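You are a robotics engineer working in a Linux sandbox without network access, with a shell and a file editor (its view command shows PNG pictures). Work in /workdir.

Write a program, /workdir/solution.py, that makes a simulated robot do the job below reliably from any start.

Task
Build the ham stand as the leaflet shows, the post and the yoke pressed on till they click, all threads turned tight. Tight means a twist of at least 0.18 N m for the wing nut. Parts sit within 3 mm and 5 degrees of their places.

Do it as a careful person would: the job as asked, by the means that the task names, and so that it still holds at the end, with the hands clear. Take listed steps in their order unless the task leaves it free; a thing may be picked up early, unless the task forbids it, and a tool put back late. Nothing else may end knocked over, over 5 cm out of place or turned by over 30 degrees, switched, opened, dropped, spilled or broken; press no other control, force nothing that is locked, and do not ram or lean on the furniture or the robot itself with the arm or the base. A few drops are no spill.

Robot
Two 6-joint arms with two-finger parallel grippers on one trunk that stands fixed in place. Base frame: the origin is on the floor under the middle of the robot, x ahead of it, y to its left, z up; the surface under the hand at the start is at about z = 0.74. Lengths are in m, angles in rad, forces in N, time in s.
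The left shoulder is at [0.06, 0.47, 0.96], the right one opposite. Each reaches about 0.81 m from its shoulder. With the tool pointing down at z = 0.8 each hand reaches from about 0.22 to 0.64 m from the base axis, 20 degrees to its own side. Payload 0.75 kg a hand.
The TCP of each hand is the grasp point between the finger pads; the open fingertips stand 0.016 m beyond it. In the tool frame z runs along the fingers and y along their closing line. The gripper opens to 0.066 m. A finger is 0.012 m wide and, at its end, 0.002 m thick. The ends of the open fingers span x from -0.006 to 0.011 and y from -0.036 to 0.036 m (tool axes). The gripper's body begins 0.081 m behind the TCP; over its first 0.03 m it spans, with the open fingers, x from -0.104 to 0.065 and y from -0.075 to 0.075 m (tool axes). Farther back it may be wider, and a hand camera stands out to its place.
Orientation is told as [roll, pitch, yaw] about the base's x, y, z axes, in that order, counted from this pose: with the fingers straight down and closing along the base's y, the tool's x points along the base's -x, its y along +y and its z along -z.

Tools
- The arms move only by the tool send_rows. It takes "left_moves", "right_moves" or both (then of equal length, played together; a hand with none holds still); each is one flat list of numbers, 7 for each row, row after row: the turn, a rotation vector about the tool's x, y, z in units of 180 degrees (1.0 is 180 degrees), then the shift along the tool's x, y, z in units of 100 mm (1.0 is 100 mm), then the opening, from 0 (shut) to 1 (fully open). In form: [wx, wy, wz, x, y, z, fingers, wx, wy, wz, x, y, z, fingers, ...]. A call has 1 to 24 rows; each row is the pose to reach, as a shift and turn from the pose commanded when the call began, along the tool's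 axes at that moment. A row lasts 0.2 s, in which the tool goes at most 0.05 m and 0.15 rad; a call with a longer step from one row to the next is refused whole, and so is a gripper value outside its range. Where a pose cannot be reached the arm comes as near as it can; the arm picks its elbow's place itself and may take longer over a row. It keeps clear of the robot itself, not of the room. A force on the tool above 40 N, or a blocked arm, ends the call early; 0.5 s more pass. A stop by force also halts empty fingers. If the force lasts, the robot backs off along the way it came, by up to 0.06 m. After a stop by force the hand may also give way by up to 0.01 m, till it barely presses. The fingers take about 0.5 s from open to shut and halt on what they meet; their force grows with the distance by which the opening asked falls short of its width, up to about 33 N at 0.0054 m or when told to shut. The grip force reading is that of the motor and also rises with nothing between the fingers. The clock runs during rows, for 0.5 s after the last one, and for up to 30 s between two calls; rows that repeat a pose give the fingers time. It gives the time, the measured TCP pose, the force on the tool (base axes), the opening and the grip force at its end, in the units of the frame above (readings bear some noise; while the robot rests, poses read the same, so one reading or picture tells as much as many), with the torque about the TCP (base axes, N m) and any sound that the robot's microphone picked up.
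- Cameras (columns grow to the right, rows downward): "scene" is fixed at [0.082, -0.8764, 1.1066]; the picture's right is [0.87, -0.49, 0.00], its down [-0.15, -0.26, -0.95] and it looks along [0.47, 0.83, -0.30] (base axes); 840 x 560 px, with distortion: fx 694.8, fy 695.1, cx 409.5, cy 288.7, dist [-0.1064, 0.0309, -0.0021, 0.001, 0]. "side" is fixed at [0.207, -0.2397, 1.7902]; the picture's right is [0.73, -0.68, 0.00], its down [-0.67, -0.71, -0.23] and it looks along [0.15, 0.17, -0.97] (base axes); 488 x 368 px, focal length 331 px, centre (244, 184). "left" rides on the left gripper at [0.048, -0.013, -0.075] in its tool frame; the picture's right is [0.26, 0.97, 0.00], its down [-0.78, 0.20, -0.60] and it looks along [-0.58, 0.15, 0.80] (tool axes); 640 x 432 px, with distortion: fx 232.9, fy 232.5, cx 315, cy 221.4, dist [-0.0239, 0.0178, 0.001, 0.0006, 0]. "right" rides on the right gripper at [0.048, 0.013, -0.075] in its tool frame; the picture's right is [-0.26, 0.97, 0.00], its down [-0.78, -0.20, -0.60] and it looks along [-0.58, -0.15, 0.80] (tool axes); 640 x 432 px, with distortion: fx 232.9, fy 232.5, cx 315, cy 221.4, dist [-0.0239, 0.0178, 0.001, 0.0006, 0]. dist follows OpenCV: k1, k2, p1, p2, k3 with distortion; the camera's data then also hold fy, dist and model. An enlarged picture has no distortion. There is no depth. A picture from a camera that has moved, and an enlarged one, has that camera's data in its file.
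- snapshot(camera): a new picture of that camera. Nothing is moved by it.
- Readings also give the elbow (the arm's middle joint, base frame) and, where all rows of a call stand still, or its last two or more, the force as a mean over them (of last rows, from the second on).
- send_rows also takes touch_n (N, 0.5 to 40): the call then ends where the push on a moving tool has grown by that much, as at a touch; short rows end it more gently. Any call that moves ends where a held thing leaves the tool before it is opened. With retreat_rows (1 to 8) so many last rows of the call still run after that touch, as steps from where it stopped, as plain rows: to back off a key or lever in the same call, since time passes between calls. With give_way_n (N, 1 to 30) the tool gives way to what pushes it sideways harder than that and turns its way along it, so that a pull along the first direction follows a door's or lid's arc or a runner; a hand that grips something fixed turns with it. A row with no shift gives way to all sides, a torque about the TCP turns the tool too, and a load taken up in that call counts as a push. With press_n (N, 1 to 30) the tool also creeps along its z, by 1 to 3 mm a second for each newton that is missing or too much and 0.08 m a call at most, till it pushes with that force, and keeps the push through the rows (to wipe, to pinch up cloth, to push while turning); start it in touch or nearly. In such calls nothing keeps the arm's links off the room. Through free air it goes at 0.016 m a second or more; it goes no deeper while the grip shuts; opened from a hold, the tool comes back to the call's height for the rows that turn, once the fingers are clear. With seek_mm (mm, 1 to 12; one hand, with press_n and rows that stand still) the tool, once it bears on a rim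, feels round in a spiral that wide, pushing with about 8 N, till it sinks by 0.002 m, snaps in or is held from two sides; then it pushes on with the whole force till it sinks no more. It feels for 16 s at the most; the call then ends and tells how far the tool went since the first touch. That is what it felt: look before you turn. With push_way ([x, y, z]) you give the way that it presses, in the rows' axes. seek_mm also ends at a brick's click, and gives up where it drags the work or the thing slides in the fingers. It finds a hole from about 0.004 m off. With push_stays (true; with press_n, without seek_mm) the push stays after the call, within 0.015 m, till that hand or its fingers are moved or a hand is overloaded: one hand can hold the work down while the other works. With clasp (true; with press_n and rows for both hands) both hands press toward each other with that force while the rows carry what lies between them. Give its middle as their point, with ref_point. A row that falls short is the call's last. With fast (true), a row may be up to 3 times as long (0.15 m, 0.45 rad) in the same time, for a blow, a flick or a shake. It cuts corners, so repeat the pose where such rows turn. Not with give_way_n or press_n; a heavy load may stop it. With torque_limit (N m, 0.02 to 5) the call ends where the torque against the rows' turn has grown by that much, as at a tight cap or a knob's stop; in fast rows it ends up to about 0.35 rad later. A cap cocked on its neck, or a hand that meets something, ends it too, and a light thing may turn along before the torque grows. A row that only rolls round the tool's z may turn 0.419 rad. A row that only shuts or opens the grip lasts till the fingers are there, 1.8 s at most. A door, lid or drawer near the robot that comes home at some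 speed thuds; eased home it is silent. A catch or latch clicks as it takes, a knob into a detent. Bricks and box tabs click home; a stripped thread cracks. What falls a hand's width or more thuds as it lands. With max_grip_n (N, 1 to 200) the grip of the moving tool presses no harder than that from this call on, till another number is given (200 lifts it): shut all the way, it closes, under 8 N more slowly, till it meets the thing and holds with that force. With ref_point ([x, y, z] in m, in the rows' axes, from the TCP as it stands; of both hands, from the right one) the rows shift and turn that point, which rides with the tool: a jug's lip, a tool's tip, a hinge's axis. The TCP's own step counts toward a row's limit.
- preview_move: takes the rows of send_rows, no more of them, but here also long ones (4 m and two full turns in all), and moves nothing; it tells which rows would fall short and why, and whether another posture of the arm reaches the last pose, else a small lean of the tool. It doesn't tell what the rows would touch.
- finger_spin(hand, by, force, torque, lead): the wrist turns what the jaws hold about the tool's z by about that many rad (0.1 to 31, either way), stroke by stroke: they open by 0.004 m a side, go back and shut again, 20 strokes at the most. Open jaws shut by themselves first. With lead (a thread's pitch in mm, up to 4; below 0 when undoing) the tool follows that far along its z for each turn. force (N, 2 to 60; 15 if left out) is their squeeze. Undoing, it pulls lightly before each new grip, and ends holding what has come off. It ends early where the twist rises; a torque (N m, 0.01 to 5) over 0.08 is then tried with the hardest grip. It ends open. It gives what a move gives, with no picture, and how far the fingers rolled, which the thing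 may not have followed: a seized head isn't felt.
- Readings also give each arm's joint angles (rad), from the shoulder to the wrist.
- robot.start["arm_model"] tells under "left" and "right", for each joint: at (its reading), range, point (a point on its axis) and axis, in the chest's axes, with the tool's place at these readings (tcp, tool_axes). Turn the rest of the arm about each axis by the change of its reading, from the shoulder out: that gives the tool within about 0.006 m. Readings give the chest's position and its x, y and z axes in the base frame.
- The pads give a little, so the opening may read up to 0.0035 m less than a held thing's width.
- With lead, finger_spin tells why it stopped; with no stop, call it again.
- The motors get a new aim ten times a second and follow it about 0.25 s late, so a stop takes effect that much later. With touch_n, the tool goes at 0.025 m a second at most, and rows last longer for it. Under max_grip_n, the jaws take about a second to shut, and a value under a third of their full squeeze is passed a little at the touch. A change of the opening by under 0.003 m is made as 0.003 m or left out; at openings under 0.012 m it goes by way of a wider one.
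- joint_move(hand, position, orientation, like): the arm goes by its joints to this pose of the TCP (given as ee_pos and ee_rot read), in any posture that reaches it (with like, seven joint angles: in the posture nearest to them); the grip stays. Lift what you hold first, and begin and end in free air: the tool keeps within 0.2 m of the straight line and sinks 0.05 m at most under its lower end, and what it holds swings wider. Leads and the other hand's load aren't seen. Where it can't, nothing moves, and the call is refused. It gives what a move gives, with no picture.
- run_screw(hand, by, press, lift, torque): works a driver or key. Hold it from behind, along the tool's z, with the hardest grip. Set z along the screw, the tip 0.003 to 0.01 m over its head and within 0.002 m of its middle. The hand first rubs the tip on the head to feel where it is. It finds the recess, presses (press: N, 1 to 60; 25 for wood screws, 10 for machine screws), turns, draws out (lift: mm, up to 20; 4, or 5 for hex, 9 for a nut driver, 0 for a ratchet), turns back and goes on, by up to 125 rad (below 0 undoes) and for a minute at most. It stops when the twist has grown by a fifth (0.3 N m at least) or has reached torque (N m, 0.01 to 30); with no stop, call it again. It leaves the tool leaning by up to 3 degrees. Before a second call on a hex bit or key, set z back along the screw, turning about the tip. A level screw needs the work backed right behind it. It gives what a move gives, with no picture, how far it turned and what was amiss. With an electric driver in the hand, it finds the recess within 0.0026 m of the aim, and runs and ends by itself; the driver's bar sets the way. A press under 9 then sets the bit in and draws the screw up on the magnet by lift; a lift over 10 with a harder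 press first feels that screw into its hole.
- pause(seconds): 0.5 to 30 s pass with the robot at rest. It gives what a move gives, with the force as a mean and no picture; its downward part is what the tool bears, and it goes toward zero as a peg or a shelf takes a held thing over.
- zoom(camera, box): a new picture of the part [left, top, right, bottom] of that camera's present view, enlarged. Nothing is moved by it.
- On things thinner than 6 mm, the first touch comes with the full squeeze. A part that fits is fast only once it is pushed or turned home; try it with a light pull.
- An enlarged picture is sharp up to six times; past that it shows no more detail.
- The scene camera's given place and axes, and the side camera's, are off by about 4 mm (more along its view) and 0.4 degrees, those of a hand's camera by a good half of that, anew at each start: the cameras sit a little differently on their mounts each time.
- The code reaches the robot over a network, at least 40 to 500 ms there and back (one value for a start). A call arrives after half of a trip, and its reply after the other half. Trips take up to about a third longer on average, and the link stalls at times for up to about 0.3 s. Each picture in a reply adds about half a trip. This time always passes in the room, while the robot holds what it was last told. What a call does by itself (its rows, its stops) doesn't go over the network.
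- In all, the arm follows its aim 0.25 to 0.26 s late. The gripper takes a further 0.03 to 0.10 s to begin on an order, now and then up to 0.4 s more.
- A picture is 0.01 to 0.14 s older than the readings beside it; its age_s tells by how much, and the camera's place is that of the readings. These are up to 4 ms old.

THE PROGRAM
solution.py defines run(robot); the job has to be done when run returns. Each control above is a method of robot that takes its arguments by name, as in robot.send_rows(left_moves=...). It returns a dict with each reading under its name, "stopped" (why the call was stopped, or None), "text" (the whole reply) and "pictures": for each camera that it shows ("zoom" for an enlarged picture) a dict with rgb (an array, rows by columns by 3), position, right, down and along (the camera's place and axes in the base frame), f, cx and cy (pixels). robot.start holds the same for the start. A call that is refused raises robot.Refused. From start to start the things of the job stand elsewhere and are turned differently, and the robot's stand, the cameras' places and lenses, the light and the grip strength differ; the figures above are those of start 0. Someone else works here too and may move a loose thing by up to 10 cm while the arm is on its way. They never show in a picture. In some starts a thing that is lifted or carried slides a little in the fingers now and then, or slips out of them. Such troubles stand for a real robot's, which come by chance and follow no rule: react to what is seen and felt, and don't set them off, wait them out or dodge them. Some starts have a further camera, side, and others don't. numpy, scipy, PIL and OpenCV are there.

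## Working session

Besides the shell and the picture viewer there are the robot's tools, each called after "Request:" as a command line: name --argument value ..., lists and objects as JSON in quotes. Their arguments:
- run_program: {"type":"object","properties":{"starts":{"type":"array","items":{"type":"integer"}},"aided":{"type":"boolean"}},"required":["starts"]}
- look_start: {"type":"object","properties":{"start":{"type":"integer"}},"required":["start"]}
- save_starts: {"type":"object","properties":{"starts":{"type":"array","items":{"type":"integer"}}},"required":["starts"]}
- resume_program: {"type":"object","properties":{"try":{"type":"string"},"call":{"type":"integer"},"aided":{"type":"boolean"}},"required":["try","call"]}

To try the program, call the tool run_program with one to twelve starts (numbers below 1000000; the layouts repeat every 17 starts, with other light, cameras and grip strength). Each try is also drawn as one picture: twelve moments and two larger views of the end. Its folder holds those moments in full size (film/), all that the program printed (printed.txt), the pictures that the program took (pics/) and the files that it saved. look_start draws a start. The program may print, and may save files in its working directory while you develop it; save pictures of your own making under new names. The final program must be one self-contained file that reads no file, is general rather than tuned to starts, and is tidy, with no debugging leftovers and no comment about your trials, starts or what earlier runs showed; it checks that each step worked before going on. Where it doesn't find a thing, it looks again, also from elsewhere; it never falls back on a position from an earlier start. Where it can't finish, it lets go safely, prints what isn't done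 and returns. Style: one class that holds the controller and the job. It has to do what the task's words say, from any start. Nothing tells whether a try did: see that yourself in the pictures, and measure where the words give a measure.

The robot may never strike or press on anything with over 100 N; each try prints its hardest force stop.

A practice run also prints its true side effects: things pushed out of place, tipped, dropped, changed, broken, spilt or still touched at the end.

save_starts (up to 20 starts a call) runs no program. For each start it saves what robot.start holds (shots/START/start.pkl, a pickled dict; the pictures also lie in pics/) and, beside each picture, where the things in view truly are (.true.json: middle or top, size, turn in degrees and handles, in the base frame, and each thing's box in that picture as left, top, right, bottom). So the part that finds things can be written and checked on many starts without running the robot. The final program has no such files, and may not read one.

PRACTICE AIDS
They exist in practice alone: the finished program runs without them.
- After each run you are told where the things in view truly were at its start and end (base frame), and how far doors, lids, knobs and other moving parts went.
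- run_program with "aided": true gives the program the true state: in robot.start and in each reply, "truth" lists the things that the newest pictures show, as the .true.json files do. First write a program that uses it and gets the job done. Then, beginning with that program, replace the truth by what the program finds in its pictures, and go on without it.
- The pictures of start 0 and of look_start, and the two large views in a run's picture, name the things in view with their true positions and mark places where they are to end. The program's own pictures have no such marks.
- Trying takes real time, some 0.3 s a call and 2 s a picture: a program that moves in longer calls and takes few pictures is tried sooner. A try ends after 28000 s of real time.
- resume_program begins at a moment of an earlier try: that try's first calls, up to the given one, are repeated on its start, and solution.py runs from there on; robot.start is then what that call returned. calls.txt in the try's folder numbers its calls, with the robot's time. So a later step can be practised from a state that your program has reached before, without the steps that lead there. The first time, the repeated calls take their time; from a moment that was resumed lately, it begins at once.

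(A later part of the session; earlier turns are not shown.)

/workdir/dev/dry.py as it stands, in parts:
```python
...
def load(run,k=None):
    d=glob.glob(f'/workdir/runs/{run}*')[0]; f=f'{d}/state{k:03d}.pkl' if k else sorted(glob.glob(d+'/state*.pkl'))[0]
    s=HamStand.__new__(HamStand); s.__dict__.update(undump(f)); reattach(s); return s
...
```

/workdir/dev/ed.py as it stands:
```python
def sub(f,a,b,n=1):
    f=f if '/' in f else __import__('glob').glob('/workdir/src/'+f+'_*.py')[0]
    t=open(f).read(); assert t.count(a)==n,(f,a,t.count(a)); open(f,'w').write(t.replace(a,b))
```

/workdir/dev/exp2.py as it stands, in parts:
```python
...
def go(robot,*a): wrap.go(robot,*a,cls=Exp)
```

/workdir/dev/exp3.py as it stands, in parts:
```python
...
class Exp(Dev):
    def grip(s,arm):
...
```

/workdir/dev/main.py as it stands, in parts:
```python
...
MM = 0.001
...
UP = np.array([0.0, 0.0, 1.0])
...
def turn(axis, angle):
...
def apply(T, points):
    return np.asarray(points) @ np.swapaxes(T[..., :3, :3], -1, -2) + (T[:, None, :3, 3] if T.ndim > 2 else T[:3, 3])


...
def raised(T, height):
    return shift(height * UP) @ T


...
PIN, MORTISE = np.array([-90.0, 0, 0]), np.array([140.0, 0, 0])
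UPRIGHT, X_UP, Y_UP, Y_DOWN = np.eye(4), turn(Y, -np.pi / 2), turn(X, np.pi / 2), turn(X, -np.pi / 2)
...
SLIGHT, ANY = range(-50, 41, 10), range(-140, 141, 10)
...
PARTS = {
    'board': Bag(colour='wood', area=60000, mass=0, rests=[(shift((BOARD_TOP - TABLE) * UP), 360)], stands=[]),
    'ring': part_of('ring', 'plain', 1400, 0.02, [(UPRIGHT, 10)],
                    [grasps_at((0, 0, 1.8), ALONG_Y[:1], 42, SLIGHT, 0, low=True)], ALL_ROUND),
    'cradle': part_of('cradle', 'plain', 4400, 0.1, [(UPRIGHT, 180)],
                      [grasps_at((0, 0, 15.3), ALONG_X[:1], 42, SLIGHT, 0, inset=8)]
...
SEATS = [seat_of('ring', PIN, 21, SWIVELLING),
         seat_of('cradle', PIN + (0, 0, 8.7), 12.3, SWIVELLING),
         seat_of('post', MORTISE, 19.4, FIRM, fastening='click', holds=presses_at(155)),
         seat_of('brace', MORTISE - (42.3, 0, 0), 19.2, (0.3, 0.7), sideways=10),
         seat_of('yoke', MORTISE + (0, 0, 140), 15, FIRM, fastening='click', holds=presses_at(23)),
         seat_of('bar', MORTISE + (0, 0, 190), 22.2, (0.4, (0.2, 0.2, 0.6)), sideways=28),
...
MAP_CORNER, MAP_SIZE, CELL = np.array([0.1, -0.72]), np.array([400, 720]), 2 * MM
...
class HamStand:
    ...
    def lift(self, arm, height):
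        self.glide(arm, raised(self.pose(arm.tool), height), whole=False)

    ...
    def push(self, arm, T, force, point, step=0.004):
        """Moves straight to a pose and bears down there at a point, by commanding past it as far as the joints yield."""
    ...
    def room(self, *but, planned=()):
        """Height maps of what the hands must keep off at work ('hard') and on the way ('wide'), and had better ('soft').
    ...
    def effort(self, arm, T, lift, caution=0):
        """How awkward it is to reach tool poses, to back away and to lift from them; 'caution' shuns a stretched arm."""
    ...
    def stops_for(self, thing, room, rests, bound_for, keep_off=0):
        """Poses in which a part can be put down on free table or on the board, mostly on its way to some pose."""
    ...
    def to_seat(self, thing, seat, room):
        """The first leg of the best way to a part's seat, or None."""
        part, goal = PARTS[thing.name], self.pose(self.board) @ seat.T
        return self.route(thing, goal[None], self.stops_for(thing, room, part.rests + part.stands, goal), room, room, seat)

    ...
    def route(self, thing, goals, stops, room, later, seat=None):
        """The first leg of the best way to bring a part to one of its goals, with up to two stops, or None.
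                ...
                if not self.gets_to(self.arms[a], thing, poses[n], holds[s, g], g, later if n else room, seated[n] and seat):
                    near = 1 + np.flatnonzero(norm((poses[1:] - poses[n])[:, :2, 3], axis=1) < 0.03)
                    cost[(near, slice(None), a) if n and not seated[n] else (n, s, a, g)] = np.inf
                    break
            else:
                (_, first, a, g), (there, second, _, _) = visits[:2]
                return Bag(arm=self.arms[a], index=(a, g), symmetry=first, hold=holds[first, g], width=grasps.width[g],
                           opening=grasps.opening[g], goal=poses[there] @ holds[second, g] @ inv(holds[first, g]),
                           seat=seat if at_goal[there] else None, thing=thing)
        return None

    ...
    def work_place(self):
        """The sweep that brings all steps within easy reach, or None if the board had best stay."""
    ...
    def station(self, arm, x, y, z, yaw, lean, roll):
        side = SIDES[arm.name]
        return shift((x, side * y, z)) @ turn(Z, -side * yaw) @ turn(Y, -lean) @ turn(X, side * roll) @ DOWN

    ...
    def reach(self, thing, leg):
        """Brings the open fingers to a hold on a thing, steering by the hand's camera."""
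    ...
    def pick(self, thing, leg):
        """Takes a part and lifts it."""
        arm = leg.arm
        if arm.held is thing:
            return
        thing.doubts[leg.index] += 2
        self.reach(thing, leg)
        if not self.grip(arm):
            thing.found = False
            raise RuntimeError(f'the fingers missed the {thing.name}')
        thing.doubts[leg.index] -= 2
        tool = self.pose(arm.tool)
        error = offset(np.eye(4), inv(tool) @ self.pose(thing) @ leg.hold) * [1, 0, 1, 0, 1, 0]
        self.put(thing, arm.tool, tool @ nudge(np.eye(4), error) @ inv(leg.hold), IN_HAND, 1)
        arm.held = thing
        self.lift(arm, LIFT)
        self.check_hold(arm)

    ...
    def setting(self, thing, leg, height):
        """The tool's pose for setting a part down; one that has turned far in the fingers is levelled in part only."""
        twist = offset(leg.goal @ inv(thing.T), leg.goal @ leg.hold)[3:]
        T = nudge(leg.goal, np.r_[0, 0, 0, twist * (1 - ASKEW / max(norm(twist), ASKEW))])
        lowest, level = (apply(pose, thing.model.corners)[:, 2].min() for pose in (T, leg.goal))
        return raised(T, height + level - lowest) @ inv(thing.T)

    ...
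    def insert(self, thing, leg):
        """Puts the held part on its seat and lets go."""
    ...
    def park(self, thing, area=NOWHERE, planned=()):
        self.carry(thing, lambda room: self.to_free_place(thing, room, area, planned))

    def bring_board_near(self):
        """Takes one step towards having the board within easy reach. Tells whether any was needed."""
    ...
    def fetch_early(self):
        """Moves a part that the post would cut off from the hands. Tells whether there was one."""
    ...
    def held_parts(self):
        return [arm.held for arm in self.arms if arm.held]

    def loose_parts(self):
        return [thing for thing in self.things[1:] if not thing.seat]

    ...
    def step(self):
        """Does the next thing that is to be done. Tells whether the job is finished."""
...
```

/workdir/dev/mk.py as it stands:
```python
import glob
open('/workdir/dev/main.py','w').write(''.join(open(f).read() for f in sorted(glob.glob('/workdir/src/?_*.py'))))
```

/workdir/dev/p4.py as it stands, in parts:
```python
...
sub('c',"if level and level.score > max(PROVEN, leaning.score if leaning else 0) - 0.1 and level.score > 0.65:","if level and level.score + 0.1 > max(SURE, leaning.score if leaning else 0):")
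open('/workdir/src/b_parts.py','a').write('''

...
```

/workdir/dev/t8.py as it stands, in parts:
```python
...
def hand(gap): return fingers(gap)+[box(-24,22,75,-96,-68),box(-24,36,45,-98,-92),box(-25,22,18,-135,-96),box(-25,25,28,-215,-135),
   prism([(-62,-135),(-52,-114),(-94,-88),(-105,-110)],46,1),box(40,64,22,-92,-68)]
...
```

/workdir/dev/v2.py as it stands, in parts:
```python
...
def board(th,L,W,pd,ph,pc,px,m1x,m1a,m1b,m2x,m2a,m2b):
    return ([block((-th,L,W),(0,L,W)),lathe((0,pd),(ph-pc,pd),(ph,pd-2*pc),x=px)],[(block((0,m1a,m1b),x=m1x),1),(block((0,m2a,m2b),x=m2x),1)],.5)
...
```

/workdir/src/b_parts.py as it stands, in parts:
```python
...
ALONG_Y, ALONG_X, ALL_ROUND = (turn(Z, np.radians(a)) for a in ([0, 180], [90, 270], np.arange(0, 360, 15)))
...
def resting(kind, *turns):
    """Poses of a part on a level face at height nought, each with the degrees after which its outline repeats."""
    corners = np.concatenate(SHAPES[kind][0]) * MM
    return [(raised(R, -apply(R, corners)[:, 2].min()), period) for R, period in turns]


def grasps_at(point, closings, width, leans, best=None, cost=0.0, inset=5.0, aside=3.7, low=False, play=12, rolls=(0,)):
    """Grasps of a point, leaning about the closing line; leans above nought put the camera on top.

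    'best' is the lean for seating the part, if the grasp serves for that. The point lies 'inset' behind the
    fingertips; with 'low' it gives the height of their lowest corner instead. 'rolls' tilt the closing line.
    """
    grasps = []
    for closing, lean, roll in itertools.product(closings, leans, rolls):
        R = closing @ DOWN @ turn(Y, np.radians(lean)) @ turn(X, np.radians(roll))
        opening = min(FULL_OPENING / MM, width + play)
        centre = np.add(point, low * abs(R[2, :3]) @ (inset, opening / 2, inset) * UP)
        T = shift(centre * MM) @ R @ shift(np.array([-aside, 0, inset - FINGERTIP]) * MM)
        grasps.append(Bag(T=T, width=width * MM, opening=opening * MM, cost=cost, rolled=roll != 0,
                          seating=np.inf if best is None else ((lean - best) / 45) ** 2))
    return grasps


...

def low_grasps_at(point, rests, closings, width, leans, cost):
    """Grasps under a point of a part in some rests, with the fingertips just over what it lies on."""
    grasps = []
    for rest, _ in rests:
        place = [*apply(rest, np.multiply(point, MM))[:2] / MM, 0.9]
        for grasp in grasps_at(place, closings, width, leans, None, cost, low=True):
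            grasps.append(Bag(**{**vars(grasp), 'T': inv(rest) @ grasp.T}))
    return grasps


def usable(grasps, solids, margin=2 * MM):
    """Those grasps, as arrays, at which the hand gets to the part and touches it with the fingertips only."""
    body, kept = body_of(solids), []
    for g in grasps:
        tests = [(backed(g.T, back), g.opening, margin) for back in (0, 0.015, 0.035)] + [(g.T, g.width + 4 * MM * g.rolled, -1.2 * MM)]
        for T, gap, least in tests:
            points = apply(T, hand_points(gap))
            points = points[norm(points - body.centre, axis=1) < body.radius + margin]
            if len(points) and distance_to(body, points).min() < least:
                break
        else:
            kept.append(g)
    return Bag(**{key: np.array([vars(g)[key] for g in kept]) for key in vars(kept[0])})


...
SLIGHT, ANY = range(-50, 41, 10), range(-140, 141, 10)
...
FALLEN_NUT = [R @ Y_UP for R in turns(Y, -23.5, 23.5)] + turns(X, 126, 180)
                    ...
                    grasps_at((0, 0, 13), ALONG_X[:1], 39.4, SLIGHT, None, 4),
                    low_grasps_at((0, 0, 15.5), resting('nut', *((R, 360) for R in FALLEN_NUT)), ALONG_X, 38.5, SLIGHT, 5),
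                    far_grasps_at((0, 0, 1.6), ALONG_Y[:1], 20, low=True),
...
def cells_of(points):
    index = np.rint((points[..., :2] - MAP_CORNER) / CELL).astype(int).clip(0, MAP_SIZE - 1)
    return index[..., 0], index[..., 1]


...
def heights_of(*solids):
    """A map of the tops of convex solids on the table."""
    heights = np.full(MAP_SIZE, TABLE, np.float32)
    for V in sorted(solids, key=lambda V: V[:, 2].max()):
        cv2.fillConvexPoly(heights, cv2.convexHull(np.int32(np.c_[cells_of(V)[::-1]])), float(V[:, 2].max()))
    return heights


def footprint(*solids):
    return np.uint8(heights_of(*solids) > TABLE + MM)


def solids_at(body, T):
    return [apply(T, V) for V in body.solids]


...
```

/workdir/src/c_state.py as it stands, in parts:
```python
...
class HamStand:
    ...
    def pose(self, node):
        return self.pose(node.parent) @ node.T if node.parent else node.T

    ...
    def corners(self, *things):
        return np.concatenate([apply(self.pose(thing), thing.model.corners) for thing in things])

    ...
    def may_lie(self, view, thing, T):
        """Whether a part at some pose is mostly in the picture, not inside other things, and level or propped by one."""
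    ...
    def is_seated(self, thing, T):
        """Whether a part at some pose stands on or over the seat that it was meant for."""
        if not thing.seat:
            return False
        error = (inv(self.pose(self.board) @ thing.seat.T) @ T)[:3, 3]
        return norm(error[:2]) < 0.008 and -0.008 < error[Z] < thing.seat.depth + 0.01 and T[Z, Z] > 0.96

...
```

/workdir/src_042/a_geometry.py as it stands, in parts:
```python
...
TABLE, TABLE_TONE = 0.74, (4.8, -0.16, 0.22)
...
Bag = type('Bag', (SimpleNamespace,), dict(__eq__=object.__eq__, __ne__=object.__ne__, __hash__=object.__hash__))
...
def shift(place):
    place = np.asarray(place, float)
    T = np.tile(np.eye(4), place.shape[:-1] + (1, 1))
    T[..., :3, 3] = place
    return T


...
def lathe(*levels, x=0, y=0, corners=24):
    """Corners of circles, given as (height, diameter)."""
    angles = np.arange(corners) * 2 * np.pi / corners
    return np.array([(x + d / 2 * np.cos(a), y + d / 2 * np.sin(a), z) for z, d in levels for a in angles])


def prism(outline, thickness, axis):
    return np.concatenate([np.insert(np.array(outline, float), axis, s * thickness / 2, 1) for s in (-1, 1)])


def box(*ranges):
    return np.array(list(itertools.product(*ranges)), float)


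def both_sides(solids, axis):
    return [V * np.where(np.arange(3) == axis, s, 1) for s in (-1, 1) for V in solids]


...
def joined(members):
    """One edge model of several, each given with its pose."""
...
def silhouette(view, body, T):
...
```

Request:
run_program --starts '[208,209,210,211,212]'

```text
start 208: the program ran to its end; ended at 403 s after 255 calls; force stops 0; side effects: none; picture: runs/046_start208/film.png
truly, at the start (base frame, m): ham stand board middle [0.546, 0.065, 0.764], turned -99.0 degrees; glide ring middle [0.36, 0.202, 0.744], turned -178.0 degrees; swivel cradle middle [0.401, 0.407, 0.76], turned -104.0 degrees; wooden brace middle [0.351, 0.065, 0.749], turned -88.0 degrees; clamp bar middle [0.372, -0.259, 0.747], turned -100.0 degrees; wooden post middle [0.342, -0.075, 0.754], turned -94.0 degrees; hoof yoke middle [0.662, -0.274, 0.756], turned 95.0 degrees; wing nut middle [0.349, 0.299, 0.751], turned -158.0 degrees; wing nut middle [0.402, 0.327, 0.751], turned -79.0 degrees; sealing ring middle [0.375, -0.44, 0.76], turned 90.0 degrees; star disc middle [0.46, -0.44, 0.761], turned 90.0 degrees; disc board middle [0.46, -0.44, 0.749], turned -90.0 degrees; ribbon disc middle [0.545, -0.44, 0.761], turned 90.0 degrees; leaflet middle [0.792, 0.065, 0.873], turned -88.0 degrees
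truly, at the end (base frame, m): ham stand board middle [0.546, 0.065, 0.764], turned -99.0 degrees; glide ring middle [0.36, 0.202, 0.744], turned -178.0 degrees; swivel cradle middle [0.401, 0.407, 0.76], turned -103.0 degrees; wooden brace middle [0.351, 0.065, 0.749], turned -88.0 degrees; clamp bar middle [0.372, -0.259, 0.747], turned -100.0 degrees; wooden post middle [0.342, -0.075, 0.754], turned -94.0 degrees; hoof yoke middle [0.662, -0.274, 0.756], turned 95.0 degrees; wing nut middle [0.349, 0.299, 0.751], turned -158.0 degrees; wing nut middle [0.413, 0.31, 0.751], turned 154.0 degrees; sealing ring middle [0.375, -0.44, 0.76], turned 90.0 degrees; folded blue t-shirt middle [0.4, 0.575, 0.771], turned -89.0 degrees; folded white t-shirt middle [0.41, 0.579, 0.75], turned -91.0 degrees; star disc middle [0.46, -0.44, 0.761], turned 90.0 degrees; handle knob middle [0.365, -0.57, 0.749], turned 90.0 degrees; disc board middle [0.46, -0.44, 0.749], turned -90.0 degrees; ribbon disc middle [0.545, -0.44, 0.761], turned 90.0 degrees
 lies [-0.   0.8 -0.6]
v5.02 lean 16 soft 38.4 16N gap 38.0 n 100
 set [-0.  1.  0.]
 lies [ 0.4  0.9 -0. ]
v5.00 lean 30 soft  gap 2.7 n 132
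 x the fingers missed the nut
 lies [ 0.   0.8 -0.6]
v5.05 lean 0 soft 38.0 19N gap 38.0 n 159
 set [ 0.  1. -0.]
 lies [0.4 0.9 0. ]
v5.02 lean 26 soft  gap 25.8 n 194
 x the fingers missed the nut
 lies [ 0.4  0.9 -0. ]
v5.00 lean 29 soft 33.8 0N gap 0.0 n 221
 x the fingers missed the nut
 lies [-0.4  0.9  0. ]
v5.01 lean 23 soft  gap 37.2 n 245
 set [-0.   0.5  0.9]

start 209: the program ran to its end; ended at 691 s after 371 calls; force stops 0; side effects: none; picture: runs/046_start209/film.png
truly, at the start (base frame, m): ham stand board middle [0.56, 0.042, 0.764], turned -85.0 degrees; glide ring middle [0.528, 0.321, 0.744], turned -22.0 degrees; swivel cradle middle [0.395, 0.358, 0.76], turned 127.0 degrees; wooden brace middle [0.354, 0.044, 0.749], turned -117.0 degrees; clamp bar middle [0.386, -0.29, 0.747], turned -69.0 degrees; wooden post middle [0.355, -0.132, 0.754], turned -86.0 degrees; hoof yoke middle [0.589, -0.273, 0.756], turned -103.0 degrees; wing nut middle [0.336, 0.26, 0.751], turned 162.0 degrees; wing nut middle [0.535, 0.406, 0.751], turned -141.0 degrees; sealing ring middle [0.375, -0.44, 0.76], turned 90.0 degrees; folded blue t-shirt middle [0.4, 0.575, 0.771], turned -89.0 degrees; star disc middle [0.46, -0.44, 0.761], turned 90.0 degrees; disc board middle [0.46, -0.44, 0.749], turned -90.0 degrees; folded white t-shirt middle [0.41, 0.579, 0.75], turned -91.0 degrees; ribbon disc middle [0.545, -0.44, 0.761], turned 90.0 degrees
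truly, at the end (base frame, m): ham stand board middle [0.56, 0.042, 0.764], turned -85.0 degrees; glide ring middle [0.528, 0.321, 0.744], turned -22.0 degrees; swivel cradle middle [0.395, 0.358, 0.76], turned 127.0 degrees; wooden brace middle [0.354, 0.044, 0.749], turned -117.0 degrees; clamp bar middle [0.386, -0.29, 0.747], turned -69.0 degrees; wooden post middle [0.355, -0.132, 0.754], turned -86.0 degrees; hoof yoke middle [0.589, -0.273, 0.756], turned -103.0 degrees; wing nut middle [0.352, 0.253, 0.751], turned -162.0 degrees; wing nut middle [0.535, 0.406, 0.751], turned -141.0 degrees; sealing ring middle [0.375, -0.44, 0.76], turned 90.0 degrees; star disc middle [0.46, -0.44, 0.761], turned 90.0 degrees; handle knob middle [0.365, -0.57, 0.749], turned 90.0 degrees; disc board middle [0.46, -0.44, 0.749], turned -90.0 degrees; folded blue t-shirt middle [0.4, 0.575, 0.771], turned -89.0 degrees; folded white t-shirt middle [0.41, 0.579, 0.75], turned -91.0 degrees; ribbon disc middle [0.545, -0.44, 0.761], turned 90.0 degrees
 lies [-0.   0.8 -0.6]
v5.05 lean 41 soft 38.1 17N gap 37.8 n 96
 set [-0.   0.5  0.9]
 lies [-0. -0.  1.]
 lies [-0.   0.8 -0.6]
v5.02 lean 35 soft  gap 37.8 n 153
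 set [0.  0.5 0.9]
 lies [-0. -0.  1.]
 lies [-0.   0.8 -0.6]
v5.02 lean 34 soft 38.1 17N gap 37.8 n 213
 set [0.  0.5 0.9]
 lies [0. 0. 1.]
 lies [-0.   0.8 -0.6]
v5.05 lean 30 soft  gap 37.8 n 277
 set [0. 1. 0.]
 lies [ 0.4  0.9 -0. ]
v5.02 lean 37 soft 38.1 14N gap 37.8 n 313
 set [-0.   0.5  0.9]
 lies [-0.  0.  1.]
 lies [ 0.4  0.9 -0.1]
v5.00 lean 21 soft  gap 0.0 n 371
 x the fingers missed the nut

start 210: the program ran to its end; ended at 642 s after 377 calls; force stops 0; side effects: none; picture: runs/046_start210/film.png
truly, at the start (base frame, m): ham stand board middle [0.624, 0.088, 0.764], turned -89.0 degrees; glide ring middle [0.654, 0.423, 0.744], turned -36.0 degrees; swivel cradle middle [0.523, 0.362, 0.76], turned -63.0 degrees; wooden brace middle [0.428, 0.104, 0.749], turned -114.0 degrees; clamp bar middle [0.388, -0.113, 0.747], turned -34.0 degrees; wooden post middle [0.486, -0.073, 0.754], turned -93.0 degrees; hoof yoke middle [0.598, -0.248, 0.756], turned -172.0 degrees; wing nut middle [0.48, 0.254, 0.751], turned 123.0 degrees; wing nut middle [0.53, 0.452, 0.751], turned -108.0 degrees; sealing ring middle [0.475, -0.39, 0.76], turned 90.0 degrees; folded blue t-shirt middle [0.5, 0.625, 0.771], turned -89.0 degrees
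truly, at the end (base frame, m): ham stand board middle [0.624, 0.088, 0.764], turned -89.0 degrees; glide ring middle [0.654, 0.423, 0.744], turned -36.0 degrees; swivel cradle middle [0.523, 0.362, 0.76], turned -63.0 degrees; wooden brace middle [0.428, 0.104, 0.749], turned -114.0 degrees; clamp bar middle [0.388, -0.113, 0.747], turned -34.0 degrees; wooden post middle [0.486, -0.073, 0.754], turned -93.0 degrees; hoof yoke middle [0.598, -0.248, 0.756], turned -172.0 degrees; wing nut middle [0.459, 0.211, 0.751], turned 10.0 degrees; wing nut middle [0.53, 0.452, 0.751], turned -108.0 degrees; sealing ring middle [0.475, -0.39, 0.76], turned 90.0 degrees; handle knob middle [0.465, -0.52, 0.749], turned 90.0 degrees; star disc middle [0.56, -0.39, 0.761], turned 90.0 degrees; folded blue t-shirt middle [0.5, 0.625, 0.771], turned -89.0 degrees; disc board middle [0.56, -0.39, 0.749], turned -90.0 degrees; folded white t-shirt middle [0.51, 0.629, 0.75], turned -91.0 degrees; cross handle middle [0.47, -0.635, 0.747], turned -84.0 degrees
 lies [-0.   0.8 -0.6]
v5.05 lean 19 soft 38.1 23N gap 37.7 n 98
 set [0. 1. 0.]
 lies [-0.4  0.9  0. ]
v5.01 lean 32 soft  gap 37.4 n 129
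 x a move was stopped: stopped in
 lies [-0. -0.  1.]
 lies [-0.   0.8 -0.6]
v5.02 lean 36 soft 38.1 23N gap 37.7 n 185
 set [0.  0.5 0.9]
 lies [-0. -0.  1.]
 lies [ 0.   0.8 -0.6]
v5.05 lean 20 soft  gap 37.7 n 254
 x a move was stopped: stopped in
 lies [-0.7  0.3  0.7]
 set [0.  0.5 0.9]
 lies [-0.  0.  1.]
 lies [ 0.   0.8 -0.6]
v5.05 lean 50 soft  gap 37.7 n 366
 set [-0.   0.5  0.9]

start 211: the program ran to its end; ended at 667 s after 358 calls; force stops 0; side effects: none; picture: runs/046_start211/film.png
truly, at the start (base frame, m): ham stand board middle [0.588, -0.108, 0.764], turned -83.0 degrees; glide ring middle [0.537, 0.186, 0.744], turned 70.0 degrees; swivel cradle middle [0.402, 0.114, 0.76], turned 158.0 degrees; wooden brace middle [0.415, -0.047, 0.749], turned -87.0 degrees; clamp bar middle [0.387, -0.368, 0.747], turned -33.0 degrees; wooden post middle [0.397, -0.185, 0.754], turned -82.0 degrees; hoof yoke middle [0.677, -0.412, 0.756], turned -88.0 degrees; wing nut middle [0.419, 0.2, 0.751], turned 175.0 degrees; wing nut middle [0.414, 0.326, 0.751], turned 163.0 degrees; sealing ring middle [0.425, -0.54, 0.76], turned 90.0 degrees
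truly, at the end (base frame, m): ham stand board middle [0.588, -0.108, 0.764], turned -83.0 degrees; glide ring middle [0.537, 0.186, 0.744], turned 70.0 degrees; swivel cradle middle [0.402, 0.114, 0.76], turned 158.0 degrees; wooden brace middle [0.415, -0.047, 0.749], turned -87.0 degrees; clamp bar middle [0.387, -0.368, 0.747], turned -33.0 degrees; wooden post middle [0.397, -0.185, 0.754], turned -82.0 degrees; hoof yoke middle [0.677, -0.412, 0.756], turned -88.0 degrees; wing nut middle [0.419, 0.2, 0.751], turned 175.0 degrees; wing nut middle [0.431, 0.244, 0.751], turned -145.0 degrees; folded blue t-shirt middle [0.45, 0.475, 0.771], turned -89.0 degrees; folded white t-shirt middle [0.46, 0.48, 0.75], turned -91.0 degrees; sealing ring middle [0.425, -0.54, 0.76], turned 90.0 degrees; star disc middle [0.51, -0.54, 0.761], turned 90.0 degrees; disc board middle [0.51, -0.54, 0.749], turned -90.0 degrees; handle knob middle [0.415, -0.67, 0.749], turned 90.0 degrees; ribbon disc middle [0.595, -0.54, 0.761], turned 90.0 degrees
 lies [ 0.  -0.8 -0.6]
v5.05 lean 40 soft 38.1 19N gap 37.8 n 97
 set [-0.  -0.5  0.9]
 lies [-0.  0.  1.]
 lies [ 0.  -0.8 -0.6]
v5.02 lean 36 soft  gap 37.8 n 160
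 set [-0.  -0.5  0.9]
 lies [ 0. -0.  1.]
 lies [-0.   0.8 -0.6]
v5.05 lean 20 soft 38.1 19N gap 37.9 n 229
 set [-0.  1.  0.]
 lies [0.4 0.9 0. ]
v5.01 lean 32 soft  gap 37.3 n 263
 set [0.  0.5 0.9]
 lies [0. 0. 1.]
 lies [ 0.   0.8 -0.6]
v5.02 lean 16 soft 38.1 19N gap 37.9 n 326
 set [-0.  1.  0.]
 lies [-0.4  0.9  0. ]
v5.00 lean 30 soft  gap 0.0 n 358
 x the fingers missed the nut

start 212: the program ran to its end; ended at 720 s after 398 calls; force stops 0; side effects: none; picture: runs/046_start212/film.png
truly, at the start (base frame, m): ham stand board middle [0.593, 0.102, 0.764], turned -91.0 degrees; glide ring middle [0.494, 0.458, 0.744], turned 21.0 degrees; swivel cradle middle [0.382, 0.23, 0.76], turned -107.0 degrees; wooden brace middle [0.399, 0.142, 0.749], turned -81.0 degrees; clamp bar middle [0.636, -0.25, 0.747], turned 3.0 degrees; wooden post middle [0.364, -0.052, 0.754], turned -104.0 degrees; hoof yoke middle [0.524, -0.185, 0.756], turned -143.0 degrees; wing nut middle [0.454, 0.374, 0.751], turned -98.0 degrees; wing nut middle [0.379, 0.373, 0.751], turned -82.0 degrees; sealing ring middle [0.425, -0.39, 0.76], turned 90.0 degrees; star disc middle [0.51, -0.39, 0.761], turned 90.0 degrees; disc board middle [0.51, -0.39, 0.749], turned -90.0 degrees
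truly, at the end (base frame, m): ham stand board middle [0.593, 0.102, 0.764], turned -91.0 degrees; glide ring middle [0.494, 0.458, 0.744], turned 21.0 degrees; swivel cradle middle [0.382, 0.23, 0.76], turned -107.0 degrees; wooden brace middle [0.399, 0.142, 0.749], turned -81.0 degrees; clamp bar middle [0.636, -0.25, 0.747], turned 3.0 degrees; wooden post middle [0.364, -0.052, 0.754], turned -104.0 degrees; hoof yoke middle [0.524, -0.185, 0.756], turned -143.0 degrees; wing nut middle [0.446, 0.378, 0.749], turned -48.0 degrees; wing nut middle [0.379, 0.373, 0.751], turned -82.0 degrees; folded blue t-shirt middle [0.45, 0.625, 0.771], turned -89.0 degrees; folded white t-shirt middle [0.46, 0.629, 0.75], turned -91.0 degrees; sealing ring middle [0.425, -0.39, 0.76], turned 90.0 degrees; handle knob middle [0.415, -0.52, 0.749], turned 90.0 degrees; star disc middle [0.51, -0.39, 0.761], turned 90.0 degrees; disc board middle [0.51, -0.39, 0.749], turned -90.0 degrees; cross handle middle [0.42, -0.635, 0.747], turned -84.0 degrees
 x the nut is not where it was
 lies [-0.  0.  1.]
 lies [-0.   0.8 -0.6]
v5.01 lean 19 soft 33.8 1N gap 10.4 n 112
 x the fingers missed the nut
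 lies [ 0.4  0.9 -0. ]
v5.02 lean 54 soft  gap 37.8 n 138
 set [-0.   0.5  0.9]
 lies [ 0. -0.  1.]
 lies [-0.   0.8 -0.6]
v5.05 lean 40 soft 38.2 16N gap 37.8 n 211
 set [-0.   0.5  0.9]
 lies [0. 0. 1.]
 lies [ 0.   0.8 -0.6]
v5.05 lean 40 soft  gap 37.8 n 284
 set [-0.   0.5  0.9]
 lies [-0.  0.  1.]
 lies [-0.   0.8 -0.6]
v5.02 lean 25 soft 38.2 15N gap 37.8 n 354
 x a move was stopped: stopped in
 lies [ 0.   0.8 -0.6]
v5.05 lean 0 soft  gap 37.8 n 387
 set [0. 1. 0.]
```

```bash
cd /workdir; cat > dev/p6.py <<'E'
from ed import sub
import re
t=open('/workdir/src/b_parts.py').read()
a=t.index('def low_grasps_at'); b=t.index('def usable(')
t=t[:a]+'''def wing_tip_grasps(falls):
    """Grasps across the wings of a fallen nut: nearly in their plane, and dipping onto the table to catch the lower one."""
    grasps = []
    for rest, _ in resting('nut', *((R, 360) for R in falls)):
        place = [*apply(rest, 15.5 * MM * UP)[:2] / MM, 0.9]
        closings = turn(Y, -0.75 * np.arcsin(rest[Z, X])) @ ALONG_X
        for grasp in grasps_at(place, closings, 39.4, SLIGHT, None, 5, low=True):
            grasp.T, grasp.dip = inv(rest) @ grasp.T, 3 * MM
            grasps.append(grasp)
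    return grasps


'''+t[b:]
open('/workdir/src/b_parts.py','w').write(t)
sub('b',"low_grasps_at((0, 0, 15.5), resting('nut', *((R, 360) for R in FALLEN_NUT)), ALONG_X, 38.5, SLIGHT, 5)","wing_tip_grasps(FALLEN_NUT)")
sub('b',"rolled=roll != 0,","rolled=roll != 0, dip=0.0,")
sub('e',"seat=seat if at_goal[there] else None, thing=thing)","seat=seat if at_goal[there] else None, thing=thing, dip=grasps.dip[g])")
sub('f','''        self.reach(thing, leg)
        if not self.grip(arm):
''','''        self.reach(thing, leg)
        if leg.dip:
            low = raised(self.pose(arm.tool), -leg.dip)
            self.push(arm, low, 3, low[:3, 3])
        if not self.grip(arm):
''')
E
cd dev; python3 p6.py; python3 mk.py; python3 z4.py 2>&1 | cut -c1-150 | sed -n '2p;6,13p'; cat > ../solution.py <<'E'
import sys; sys.path.insert(0,'/workdir/dev')
import exp2
def run(robot): exp2.go(robot)
E
```

```text
127
[0.4  0.92 0.  ] (0.54, 0.22) tip ('left', np.int64(57), 26, 40, array([-0.  ,  0.5 ,  0.87]), array([0.54, 0.21, 0.74])) 3s
[0.4  0.92 0.  ] (0.4, 0.3) direct ('left', np.int64(59), 43, 50, array([0., 0., 1.]), array([ 0.38, -0.16,  0.77])) 2s
[0.4  0.92 0.  ] (0.3, 0.05) tip None 3s
[0.4  0.92 0.  ] (0.45, 0.15) tip ('left', np.int64(43), 26, 40, array([0.  , 0.5 , 0.87]), array([0.44, 0.14, 0.74])) 4s
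[-0.4   0.92  0.  ] (0.54, 0.22) tip ('left', np.int64(68), 34, 30, array([0., 1., 0.]), array([0.51, 0.25, 0.75])) 4s
[-0.4   0.92  0.  ] (0.4, 0.3) direct ('left', np.int64(79), 43, 50, array([-0.,  0.,  1.]), array([0.42, 0.3 , 0.74])) 3s
[-0.4   0.92  0.  ] (0.3, 0.05) tip None 3s
[-0.4   0.92  0.  ] (0.45, 0.15) tip ('left', np.int64(76), 20, 50, array([0.  , 0.5 , 0.87]), array([0.44, 0.14, 0.74])) 3s
```

```bash
cd /workdir; awk 'length>120{print FILENAME":"FNR": "$0}' src/*.py | sed 's#src/##' ; cat > dev/lint.py <<'E'
import ast,re,collections
src=open('/workdir/dev/main.py').read(); tree=ast.parse(src)
words=collections.Counter(re.findall(r'[A-Za-z_]\w*',re.sub(r'""".*?"""','',src,flags=re.S)))
names=set()
for n in ast.walk(tree):
    if isinstance(n,ast.FunctionDef): names.add(n.name)
    if isinstance(n,ast.Name) and isinstance(n.ctx,ast.Store): names.add(n.id)
    if isinstance(n,ast.keyword) and n.arg: names.add(n.arg)
    if isinstance(n,ast.alias): names.add(n.asname or n.name)
print('once:',sorted(n for n in names if words[n]==1))
for f in ast.walk(tree):
    if isinstance(f,ast.FunctionDef):
        st={n.id for n in ast.walk(f) if isinstance(n,ast.Name) and isinstance(n.ctx,ast.Store)}|{a.arg for a in f.args.args}
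        ld={n.id for n in ast.walk(f) if isinstance(n,ast.Name) and isinstance(n.ctx,ast.Load)}
        if st-ld-{'_'}: print(f.name,'unused',st-ld-{'_'})
E
python3 dev/lint.py
```

```text
a_geometry.py:222:             + both_sides([prism([(9.8, 1.2), (19.7, 11), (19.7, 20.4), (17.5, 23), (11.6, 23), (6.6, 12.1)], 3.9, Y)], X),
a_geometry.py:233:     return Bag(solids=solids, planes=planes, corners=corners, centre=centre, radius=norm(corners - centre, axis=1).max())
a_geometry.py:263:                       for k, other in enumerate(neighbours) if other > face and normals[face] @ normals[other] < 0.99999]
a_geometry.py:395:     colour = np.mean([cv2.remap(view.channels, np.float32(lines + aside * points.along[:, None]), None, cv2.INTER_LINEAR,
b_parts.py:51:     """Grasps across the wings of a fallen nut: nearly in their plane, and dipping onto the table to catch the lower one."""
b_parts.py:66:         tests = [(backed(g.T, back), g.opening, margin) for back in (0, 0.015, 0.035)] + [(g.T, g.width + 4 * MM * g.rolled, -1.2 * MM)]
b_parts.py:125:                     + [grasps_at((0, y, 41), ALONG_Y[:1], 29.5, range(50, 76, 5), 62, 0.3, play=22) for y in (-41.2, 41.2)]
b_parts.py:159:                fastening=fastening, sideways=np.array([-sideways * MM, 0, 0]), holds=np.array([hold.T for hold in holds]))
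b_parts.py:221:     """Pose, arm and grasp at both ends of each leg of the cheapest way from pose nought to a goal, in up to three legs."""
b_parts.py:266:     """How much of a model's edges meets the picture's at many poses, times the share of its body that has its colour."""
b_parts.py:303:     """Improves the best of many random poses by trial and error, fewer in each round. Gives the last few, best first."""
b_parts.py:323:     ups = (np.array([rest[Z, :3] for rest, _ in rests]) @ PARTS[kind].symmetries[:, :3, :3]).reshape(-1, 3) @ T[:3, :3].T
c_state.py:312:         return fit if fit and (thing is self.board or self.is_seated(thing, fit.T) or self.may_lie(view, thing, fit.T)) else None
c_state.py:315:         """Whether a part at some pose is mostly in the picture, not inside other things, and level or propped by one."""
c_state.py:357:                 free |= cv2.dilate(silhouette(view, thing.model, self.pose(thing)), np.ones((5, 5)))[pixels] & beside > 0
d_motion.py:100:         """How the joints move a point that rides with the tool, and how far it is from where T has it, in tolerances."""
d_motion.py:106:         """A short, exact move of a point, if it is worth it. As each joint that moves adds scatter, big ones may stay."""
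d_motion.py:132:         """Moves straight to a pose and bears down there at a point, by commanding past it as far as the joints yield."""
e_plan.py:5:         """Height maps of what the hands must keep off at work ('hard') and on the way ('wide'), and had better ('soft').
e_plan.py:16:         heights = heights_of(*solids, *(V for seat in planned for V in solids_at(seat.body, self.pose(self.board) @ seat.T)))
e_plan.py:38:             cost = np.maximum(cost, np.where((height < limit[cells]).any(1), np.inf, (height < room.soft[cells]).any(1)))
e_plan.py:42:         """How awkward it is to reach tool poses, to back away and to lift from them; 'caution' shuns a stretched arm."""
e_plan.py:74:                 for free, level in ((free_table & (off_table == 0), TABLE), (free_board & (off_board == 0), board[2, 3])):
e_plan.py:83:         return self.route(thing, goal[None], self.stops_for(thing, room, part.rests + part.stands, goal), room, room, seat)
e_plan.py:86:         """The leg to a place off an area of the table and off the ends of the board, where hands have to work; or None."""
e_plan.py:117:             cost[n, s, a, g] = self.effort(arm, poses[n] @ holds[s, g], lift[:, None]) + extra[n, g] + thing.doubts[a, g] / 2
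e_plan.py:131:                     cost[n, s, a, g] += self.closeness(arm, poses[n] @ holds[s, g], grasps.opening[g], later if n else room)
e_plan.py:137:                 if not self.gets_to(self.arms[a], thing, poses[n], holds[s, g], g, later if n else room, seated[n] and seat):
e_plan.py:205:         """Free straight ways up from a pose, also slanting to the shoulder or aside, as joint readings with their cost."""
e_plan.py:267:             choices.append(Bag(arm=arm, hold=handle.T[g], opening=handle.opening[g], width=handle.width[g], cost=cost[g]))
e_plan.py:286:         for x, y, yaw in itertools.product(np.arange(0.32, 0.55, 0.02), np.arange(-0.28, 0.29, 0.02), range(-24, 25, 8)):
f_handle.py:20:         """Measures a thing from the hand. If it doesn't show there, it is lost or the arm is not where it seems to be."""
f_handle.py:261:         self.assembly = joined([(self.board.model, UPRIGHT)] + [(part.model, part.T) for part in self.things if part.fast])
f_handle.py:289:         """Runs a nut down by half turns of its hub; when it gets hard to turn, goes on in small steps till it is tight."""
g_job.py:37:         for other in self.loose_parts() if thing.parent is None and thing is not self.board and self.board.found else ():
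g_job.py:174:         elif not (seats == SEATS and self.bring_board_near() or seats[0].kind == 'post' and not held and self.fetch_early()):
once: ['L2gradient', '__init__', 'constant_values', 'default', 'indexing', 'like', 'orientation', 'prepend', 'return_inverse', 'run', 'torque_limit']
station unused {'self'}
setting unused {'self'}
```

```bash
cd /workdir; sed -n '258,264p;393,397p' src/a_geometry.py; cat > dev/p7.py <<'E'
from ed import sub
sub('a',"""            + both_sides([prism([(9.8, 1.2), (19.7, 11), (19.7, 20.4), (17.5, 23), (11.6, 23), (6.6, 12.1)], 3.9, Y)], X),
""","""            + both_sides([prism(WING, 3.9, Y)], X),
""")
sub('a',"FOREARM = [box((-30, 30), (-30, 30), (-20, 320))]\n","FOREARM = [box((-30, 30), (-30, 30), (-20, 320))]\nWING = [(9.8, 1.2), (19.7, 11), (19.7, 20.4), (17.5, 23), (11.6, 23), (6.6, 12.1)]\n")
sub('a',"""    'nut': ([lathe((0, 20), (12.1, 20), corners=32)]
            + both_sides""","""    'nut': ([lathe((0, 20), (12.1, 20), corners=32)] + both_sides""")
sub('a',"    return Bag(solids=solids, planes=planes, corners=corners, centre=centre, radius=norm(corners - centre, axis=1).max())",
"    radius = norm(corners - centre, axis=1).max()\n    return Bag(solids=solids, planes=planes, corners=corners, centre=centre, radius=radius)")
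sub('a',"enumerate(neighbours) if other > face","enumerate(neighbours)\n                      if other > face")
sub('b',"Grasps across the wings of a fallen nut: nearly in their plane, and dipping onto the table to catch the lower one.","Grasps across the wings of a fallen nut, nearly in their plane; they dip onto the table for the lower wing.")
sub('b',"""(0, 0.015, 0.035)] + [(g.T, g.width + 4 * MM * g.rolled, -1.2 * MM)]
        for T, gap, least in tests:""","""(0, 0.015, 0.035)]
        for T, gap, least in tests + [(g.T, g.width + 4 * MM * g.rolled, -1.2 * MM)]:""")
sub('b',"29.5, ANY, None, 0.3, play=22) for y in (-41.2, 41.2)]","29.5, ANY, None, 0.3, play=22) for y in HORNS]")
sub('b',"62, 0.3, play=22) for y in (-41.2, 41.2)]","62, 0.3, play=22) for y in HORNS]")
sub('b',"LYING, play=22) for y in (-41.2, 41.2)]","LYING, play=22) for y in HORNS]")
sub('b',"FALLEN_NUT = ","HORNS = (-41.2, 41.2)\nFALLEN_NUT = ")
sub('b',"fastening=fastening, sideways=np.array([-sideways * MM, 0, 0]), holds=np.array([hold.T for hold in holds]))","fastening=fastening, sideways=np.array([-sideways * MM, 0, 0]), holds=np.array([g.T for g in holds]))")
sub('b',"Pose, arm and grasp at both ends of each leg of the cheapest way from pose nought to a goal, in up to three legs.","Pose, arm and grasp at both ends of the legs (three at most) of the cheapest way from pose nought to a goal.")
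sub('b',"How much of a model's edges meets the picture's at many poses, times the share of its body that has its colour.","For many poses, how much of a model's edges meets the picture's, times the share of it that has its colour.")
sub('b',"Improves the best of many random poses by trial and error, fewer in each round. Gives the last few, best first.","Improves the best of many random poses by trial and error, fewer each round. Gives the last few, best first.")
sub('b',"""    ups = (np.array([rest[Z, :3] for rest, _ in rests]) @ PARTS[kind].symmetries[:, :3, :3]).reshape(-1, 3) @ T[:3, :3].T
""","""    ups = np.array([rest[Z, :3] for rest, _ in rests]) @ PARTS[kind].symmetries[:, :3, :3]
    ups = ups.reshape(-1, 3) @ T[:3, :3].T
""")
sub('c',"""        return fit if fit and (thing is self.board or self.is_seated(thing, fit.T) or self.may_lie(view, thing, fit.T)) else None
""","""        if fit and (thing is self.board or self.is_seated(thing, fit.T) or self.may_lie(view, thing, fit.T)):
            return fit
        return None
""")
sub('c',"Whether a part at some pose is mostly in the picture, not inside other things, and level or propped by one.","Whether a part at some pose is mostly in the picture, not inside other things, and level or propped up.")
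sub('c',"""                free |= cv2.dilate(silhouette(view, thing.model, self.pose(thing)), np.ones((5, 5)))[pixels] & beside > 0
""","""                behind = cv2.dilate(silhouette(view, thing.model, self.pose(thing)), np.ones((5, 5)))[pixels]
                free |= behind & beside > 0
""")
sub('d',"How the joints move a point that rides with the tool, and how far it is from where T has it, in tolerances.","How the joints move a point that rides with the tool, and how far it is from its goal, in tolerances.")
sub('d',"A short, exact move of a point, if it is worth it. As each joint that moves adds scatter, big ones may stay.","A short, exact move of a point, if worth it. As each joint that moves adds scatter, big ones may stay.")
sub('d',"Moves straight to a pose and bears down there at a point, by commanding past it as far as the joints yield.","Moves straight to a pose and bears down at a point, by commanding past it as far as the joints yield.")
sub('e',"Height maps of what the hands must keep off at work ('hard') and on the way ('wide'), and had better ('soft').","Height maps of what hands must keep off at work ('hard'), on the way ('wide'), and had better ('soft').")
sub('e',"""        heights = heights_of(*solids, *(V for seat in planned for V in solids_at(seat.body, self.pose(self.board) @ seat.T)))
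""","""        solids += [V for seat in planned for V in solids_at(seat.body, self.pose(self.board) @ seat.T)]
        heights = heights_of(*solids)
""")
sub('e',"""            cost = np.maximum(cost, np.where((height < limit[cells]).any(1), np.inf, (height < room.soft[cells]).any(1)))
""","""            hits, close = (height < limit[cells]).any(1), (height < room.soft[cells]).any(1)
            cost = np.maximum(cost, np.where(hits, np.inf, close))
""")
sub('e',"How awkward it is to reach tool poses, to back away and to lift from them; 'caution' shuns a stretched arm.","How awkward it is to reach tool poses and to back away and lift from them; 'caution' shuns stretching.")
sub('e',"""        off_table, off_board = np.broadcast_to(keep_off, (2, *MAP_SIZE))
""","""        off_table, off_board = np.broadcast_to(keep_off, (2, *MAP_SIZE))
        supports = (free_table & (off_table == 0), TABLE), (free_board & (off_board == 0), board[2, 3])
""")
sub('e',"in ((free_table & (off_table == 0), TABLE), (free_board & (off_board == 0), board[2, 3])):","in supports:")
sub('e',"""        return self.route(thing, goal[None], self.stops_for(thing, room, part.rests + part.stands, goal), room, room, seat)
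""","""        stops = self.stops_for(thing, room, part.rests + part.stands, goal)
        return self.route(thing, goal[None], stops, room, room, seat)
""")
sub('e',"The leg to a place off an area of the table and off the ends of the board, where hands have to work; or None.","The leg to a place off an area of the table and off the board's ends, where hands have to work; or None.")
sub('e',"""            cost[n, s, a, g] = self.effort(arm, poses[n] @ holds[s, g], lift[:, None]) + extra[n, g] + thing.doubts[a, g] / 2
""","""            effort = self.effort(arm, poses[n] @ holds[s, g], lift[:, None])
            cost[n, s, a, g] = effort + extra[n, g] + thing.doubts[a, g] / 2
""")
sub('e',"""        while visits := cheapest""","""        rooms = [room] + [later] * (len(poses) - 1)
        while visits := cheapest""")
sub('e',"grasps.opening[g], later if n else room)","grasps.opening[g], rooms[n])")
sub('e',"g, later if n else room, seated[n] and seat)","g, rooms[n], seated[n] and seat)")
sub('e',"Free straight ways up from a pose, also slanting to the shoulder or aside, as joint readings with their cost.","Free straight ways up from a pose, also slanting inward or aside, as joint readings with their cost.")
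sub('e',"width=handle.width[g], cost=cost[g]))","width=handle.width[g],\n                               cost=cost[g]))")
sub('e',"""        for x, y, yaw in itertools.product(np.arange(0.32, 0.55, 0.02), np.arange(-0.28, 0.29, 0.02), range(-24, 25, 8)):
            T = turn(Z, np.radians(yaw)) @ board
            goals.append(shift(np.r_[[x, y] - apply(T, MORTISE * MM)[:2], 0]) @ T)""","""        for place in itertools.product(np.arange(0.32, 0.55, 0.02), np.arange(-0.28, 0.29, 0.02)):
            for T in turn(Z, np.radians(range(-24, 25, 8))) @ board:
                goals.append(shift(np.r_[place - apply(T, MORTISE * MM)[:2], 0]) @ T)""")
sub('f',"Measures a thing from the hand. If it doesn't show there, it is lost or the arm is not where it seems to be.","Measures a thing from the hand. If it doesn't show, it is lost or the arm is not where it seems to be.")
sub('f',"""        self.assembly = joined([(self.board.model, UPRIGHT)] + [(part.model, part.T) for part in self.things if part.fast])
""","""        mounted = [(part.model, part.T) for part in self.things if part.fast]
        self.assembly = joined([(self.board.model, UPRIGHT)] + mounted)
""")
sub('f',"Runs a nut down by half turns of its hub; when it gets hard to turn, goes on in small steps till it is tight.","Runs a nut down by half turns of its hub; once it turns hard, goes on in small steps till it is tight.")
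sub('f',"    def station(self, arm,","    @staticmethod\n    def station(arm,")
sub('f',"    def setting(self, thing,","    @staticmethod\n    def setting(thing,")
sub('g',"""        for other in self.loose_parts() if thing.parent is None and thing is not self.board and self.board.found else ():
            if other.found and heights_of(*solids_at(other.model, self.pose(other)))[cells_of(place)] > place[Z]:
                return self.park(other, footprint(self.corners(thing)))
""","""        if thing.parent is None and self.board.found:
            for other in self.loose_parts():
                if other.found and heights_of(*solids_at(other.model, self.pose(other)))[cells_of(place)] > place[Z]:
                    self.park(other, footprint(self.corners(thing)))
                    return
""")
sub('g',"""        elif not (seats == SEATS and self.bring_board_near() or seats[0].kind == 'post' and not held and self.fetch_early()):
            self.mount(seats[0])
""","""        elif not self.prepare(seats[0]):
            self.mount(seats[0])
""")
sub('g','''    def mount(self, seat):''','''    def prepare(self, seat):
        """Does something that has to come before a step. Tells whether there was anything."""
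        if seat is SEATS[0]:
            return self.bring_board_near()
        return seat.kind == 'post' and not self.held_parts() and self.fetch_early()

    def mount(self, seat):''')
E
cd dev; python3 p7.py; python3 mk.py; cd ..;  awk 'length>120{print FILENAME":"FNR": "$0}' src/*.py
```

```text
    for V in model.solids:
        hull = ConvexHull(V)
        normals = hull.equations[:, :3]
        for face, (corners, neighbours) in enumerate(zip(hull.simplices, hull.neighbors)):
            edges += [(V[corners[k - 1]], V[corners[k - 2]], normals[face], normals[other])
                      for k, other in enumerate(neighbours) if other > face and normals[face] @ normals[other] < 0.99999]
    for loop, way in rims:
    steps = np.arange(-reach - 1, reach + 2)
    lines = points.pixels[:, None] + points.normals[:, None] * steps[:, None]
    colour = np.mean([cv2.remap(view.channels, np.float32(lines + aside * points.along[:, None]), None, cv2.INTER_LINEAR,
                                borderMode=cv2.BORDER_REPLICATE) for aside in (-1.5, 0, 1.5)], 0)
    slope = norm(colour[:, 2:] - colour[:, :-2], axis=2)
src/a_geometry.py:397:     colour = np.mean([cv2.remap(view.channels, np.float32(lines + aside * points.along[:, None]), None, cv2.INTER_LINEAR,
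```

```bash
cd /workdir/dev; python3 - <<'E'
from ed import sub
sub('a',"""    colour = np.mean([cv2.remap(view.channels, np.float32(lines + aside * points.along[:, None]), None, cv2.INTER_LINEAR,
                                borderMode=cv2.BORDER_REPLICATE) for aside in (-1.5, 0, 1.5)], 0)
""","""    colour = np.mean([cv2.remap(view.channels, np.float32(lines + aside * points.along[:, None]), None,
                                cv2.INTER_LINEAR, borderMode=cv2.BORDER_REPLICATE) for aside in (-1.5, 0, 1.5)], 0)
""")
E
python3 mk.py; python3 lint.py; cat > z6.py <<'E'
from dry import *
s=load('042_start197',glob.glob('/workdir/runs/042_start197/state0[23]*').__len__() and int(sorted(glob.glob('/workdir/runs/042_start197/state0*'))[0][-7:-4]))
s.surveyed=True
t0=time.time(); w=s.work_place(); print(w and w.path[-1][:3,3],w and [t.name for t in w.in_way],time.time()-t0)
for t in s.loose_parts()[:3]: print(t.name,bool(s.to_seat(t,[x for x in SEATS if x.kind==t.name][0],s.room(t))))
E
python3 z6.py; cat ../solution.py; cp -r ../src ../src_047
```

```text
once: ['L2gradient', '__init__', 'constant_values', 'default', 'indexing', 'like', 'orientation', 'prepend', 'return_inverse', 'run', 'torque_limit']
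import 0.9322266578674316 {'ring': 10, 'cradle': 47, 'post': 95, 'brace': 193, 'yoke': 66, 'bar': 88, 'nut': 127} [240, 59]
[ 0.42 -0.    0.77] ['ring', 'post', 'brace', 'yoke'] 5.263364553451538
ring True
cradle True
post True
import sys; sys.path.insert(0,'/workdir/dev')
import exp2
def run(robot): exp2.go(robot)
```

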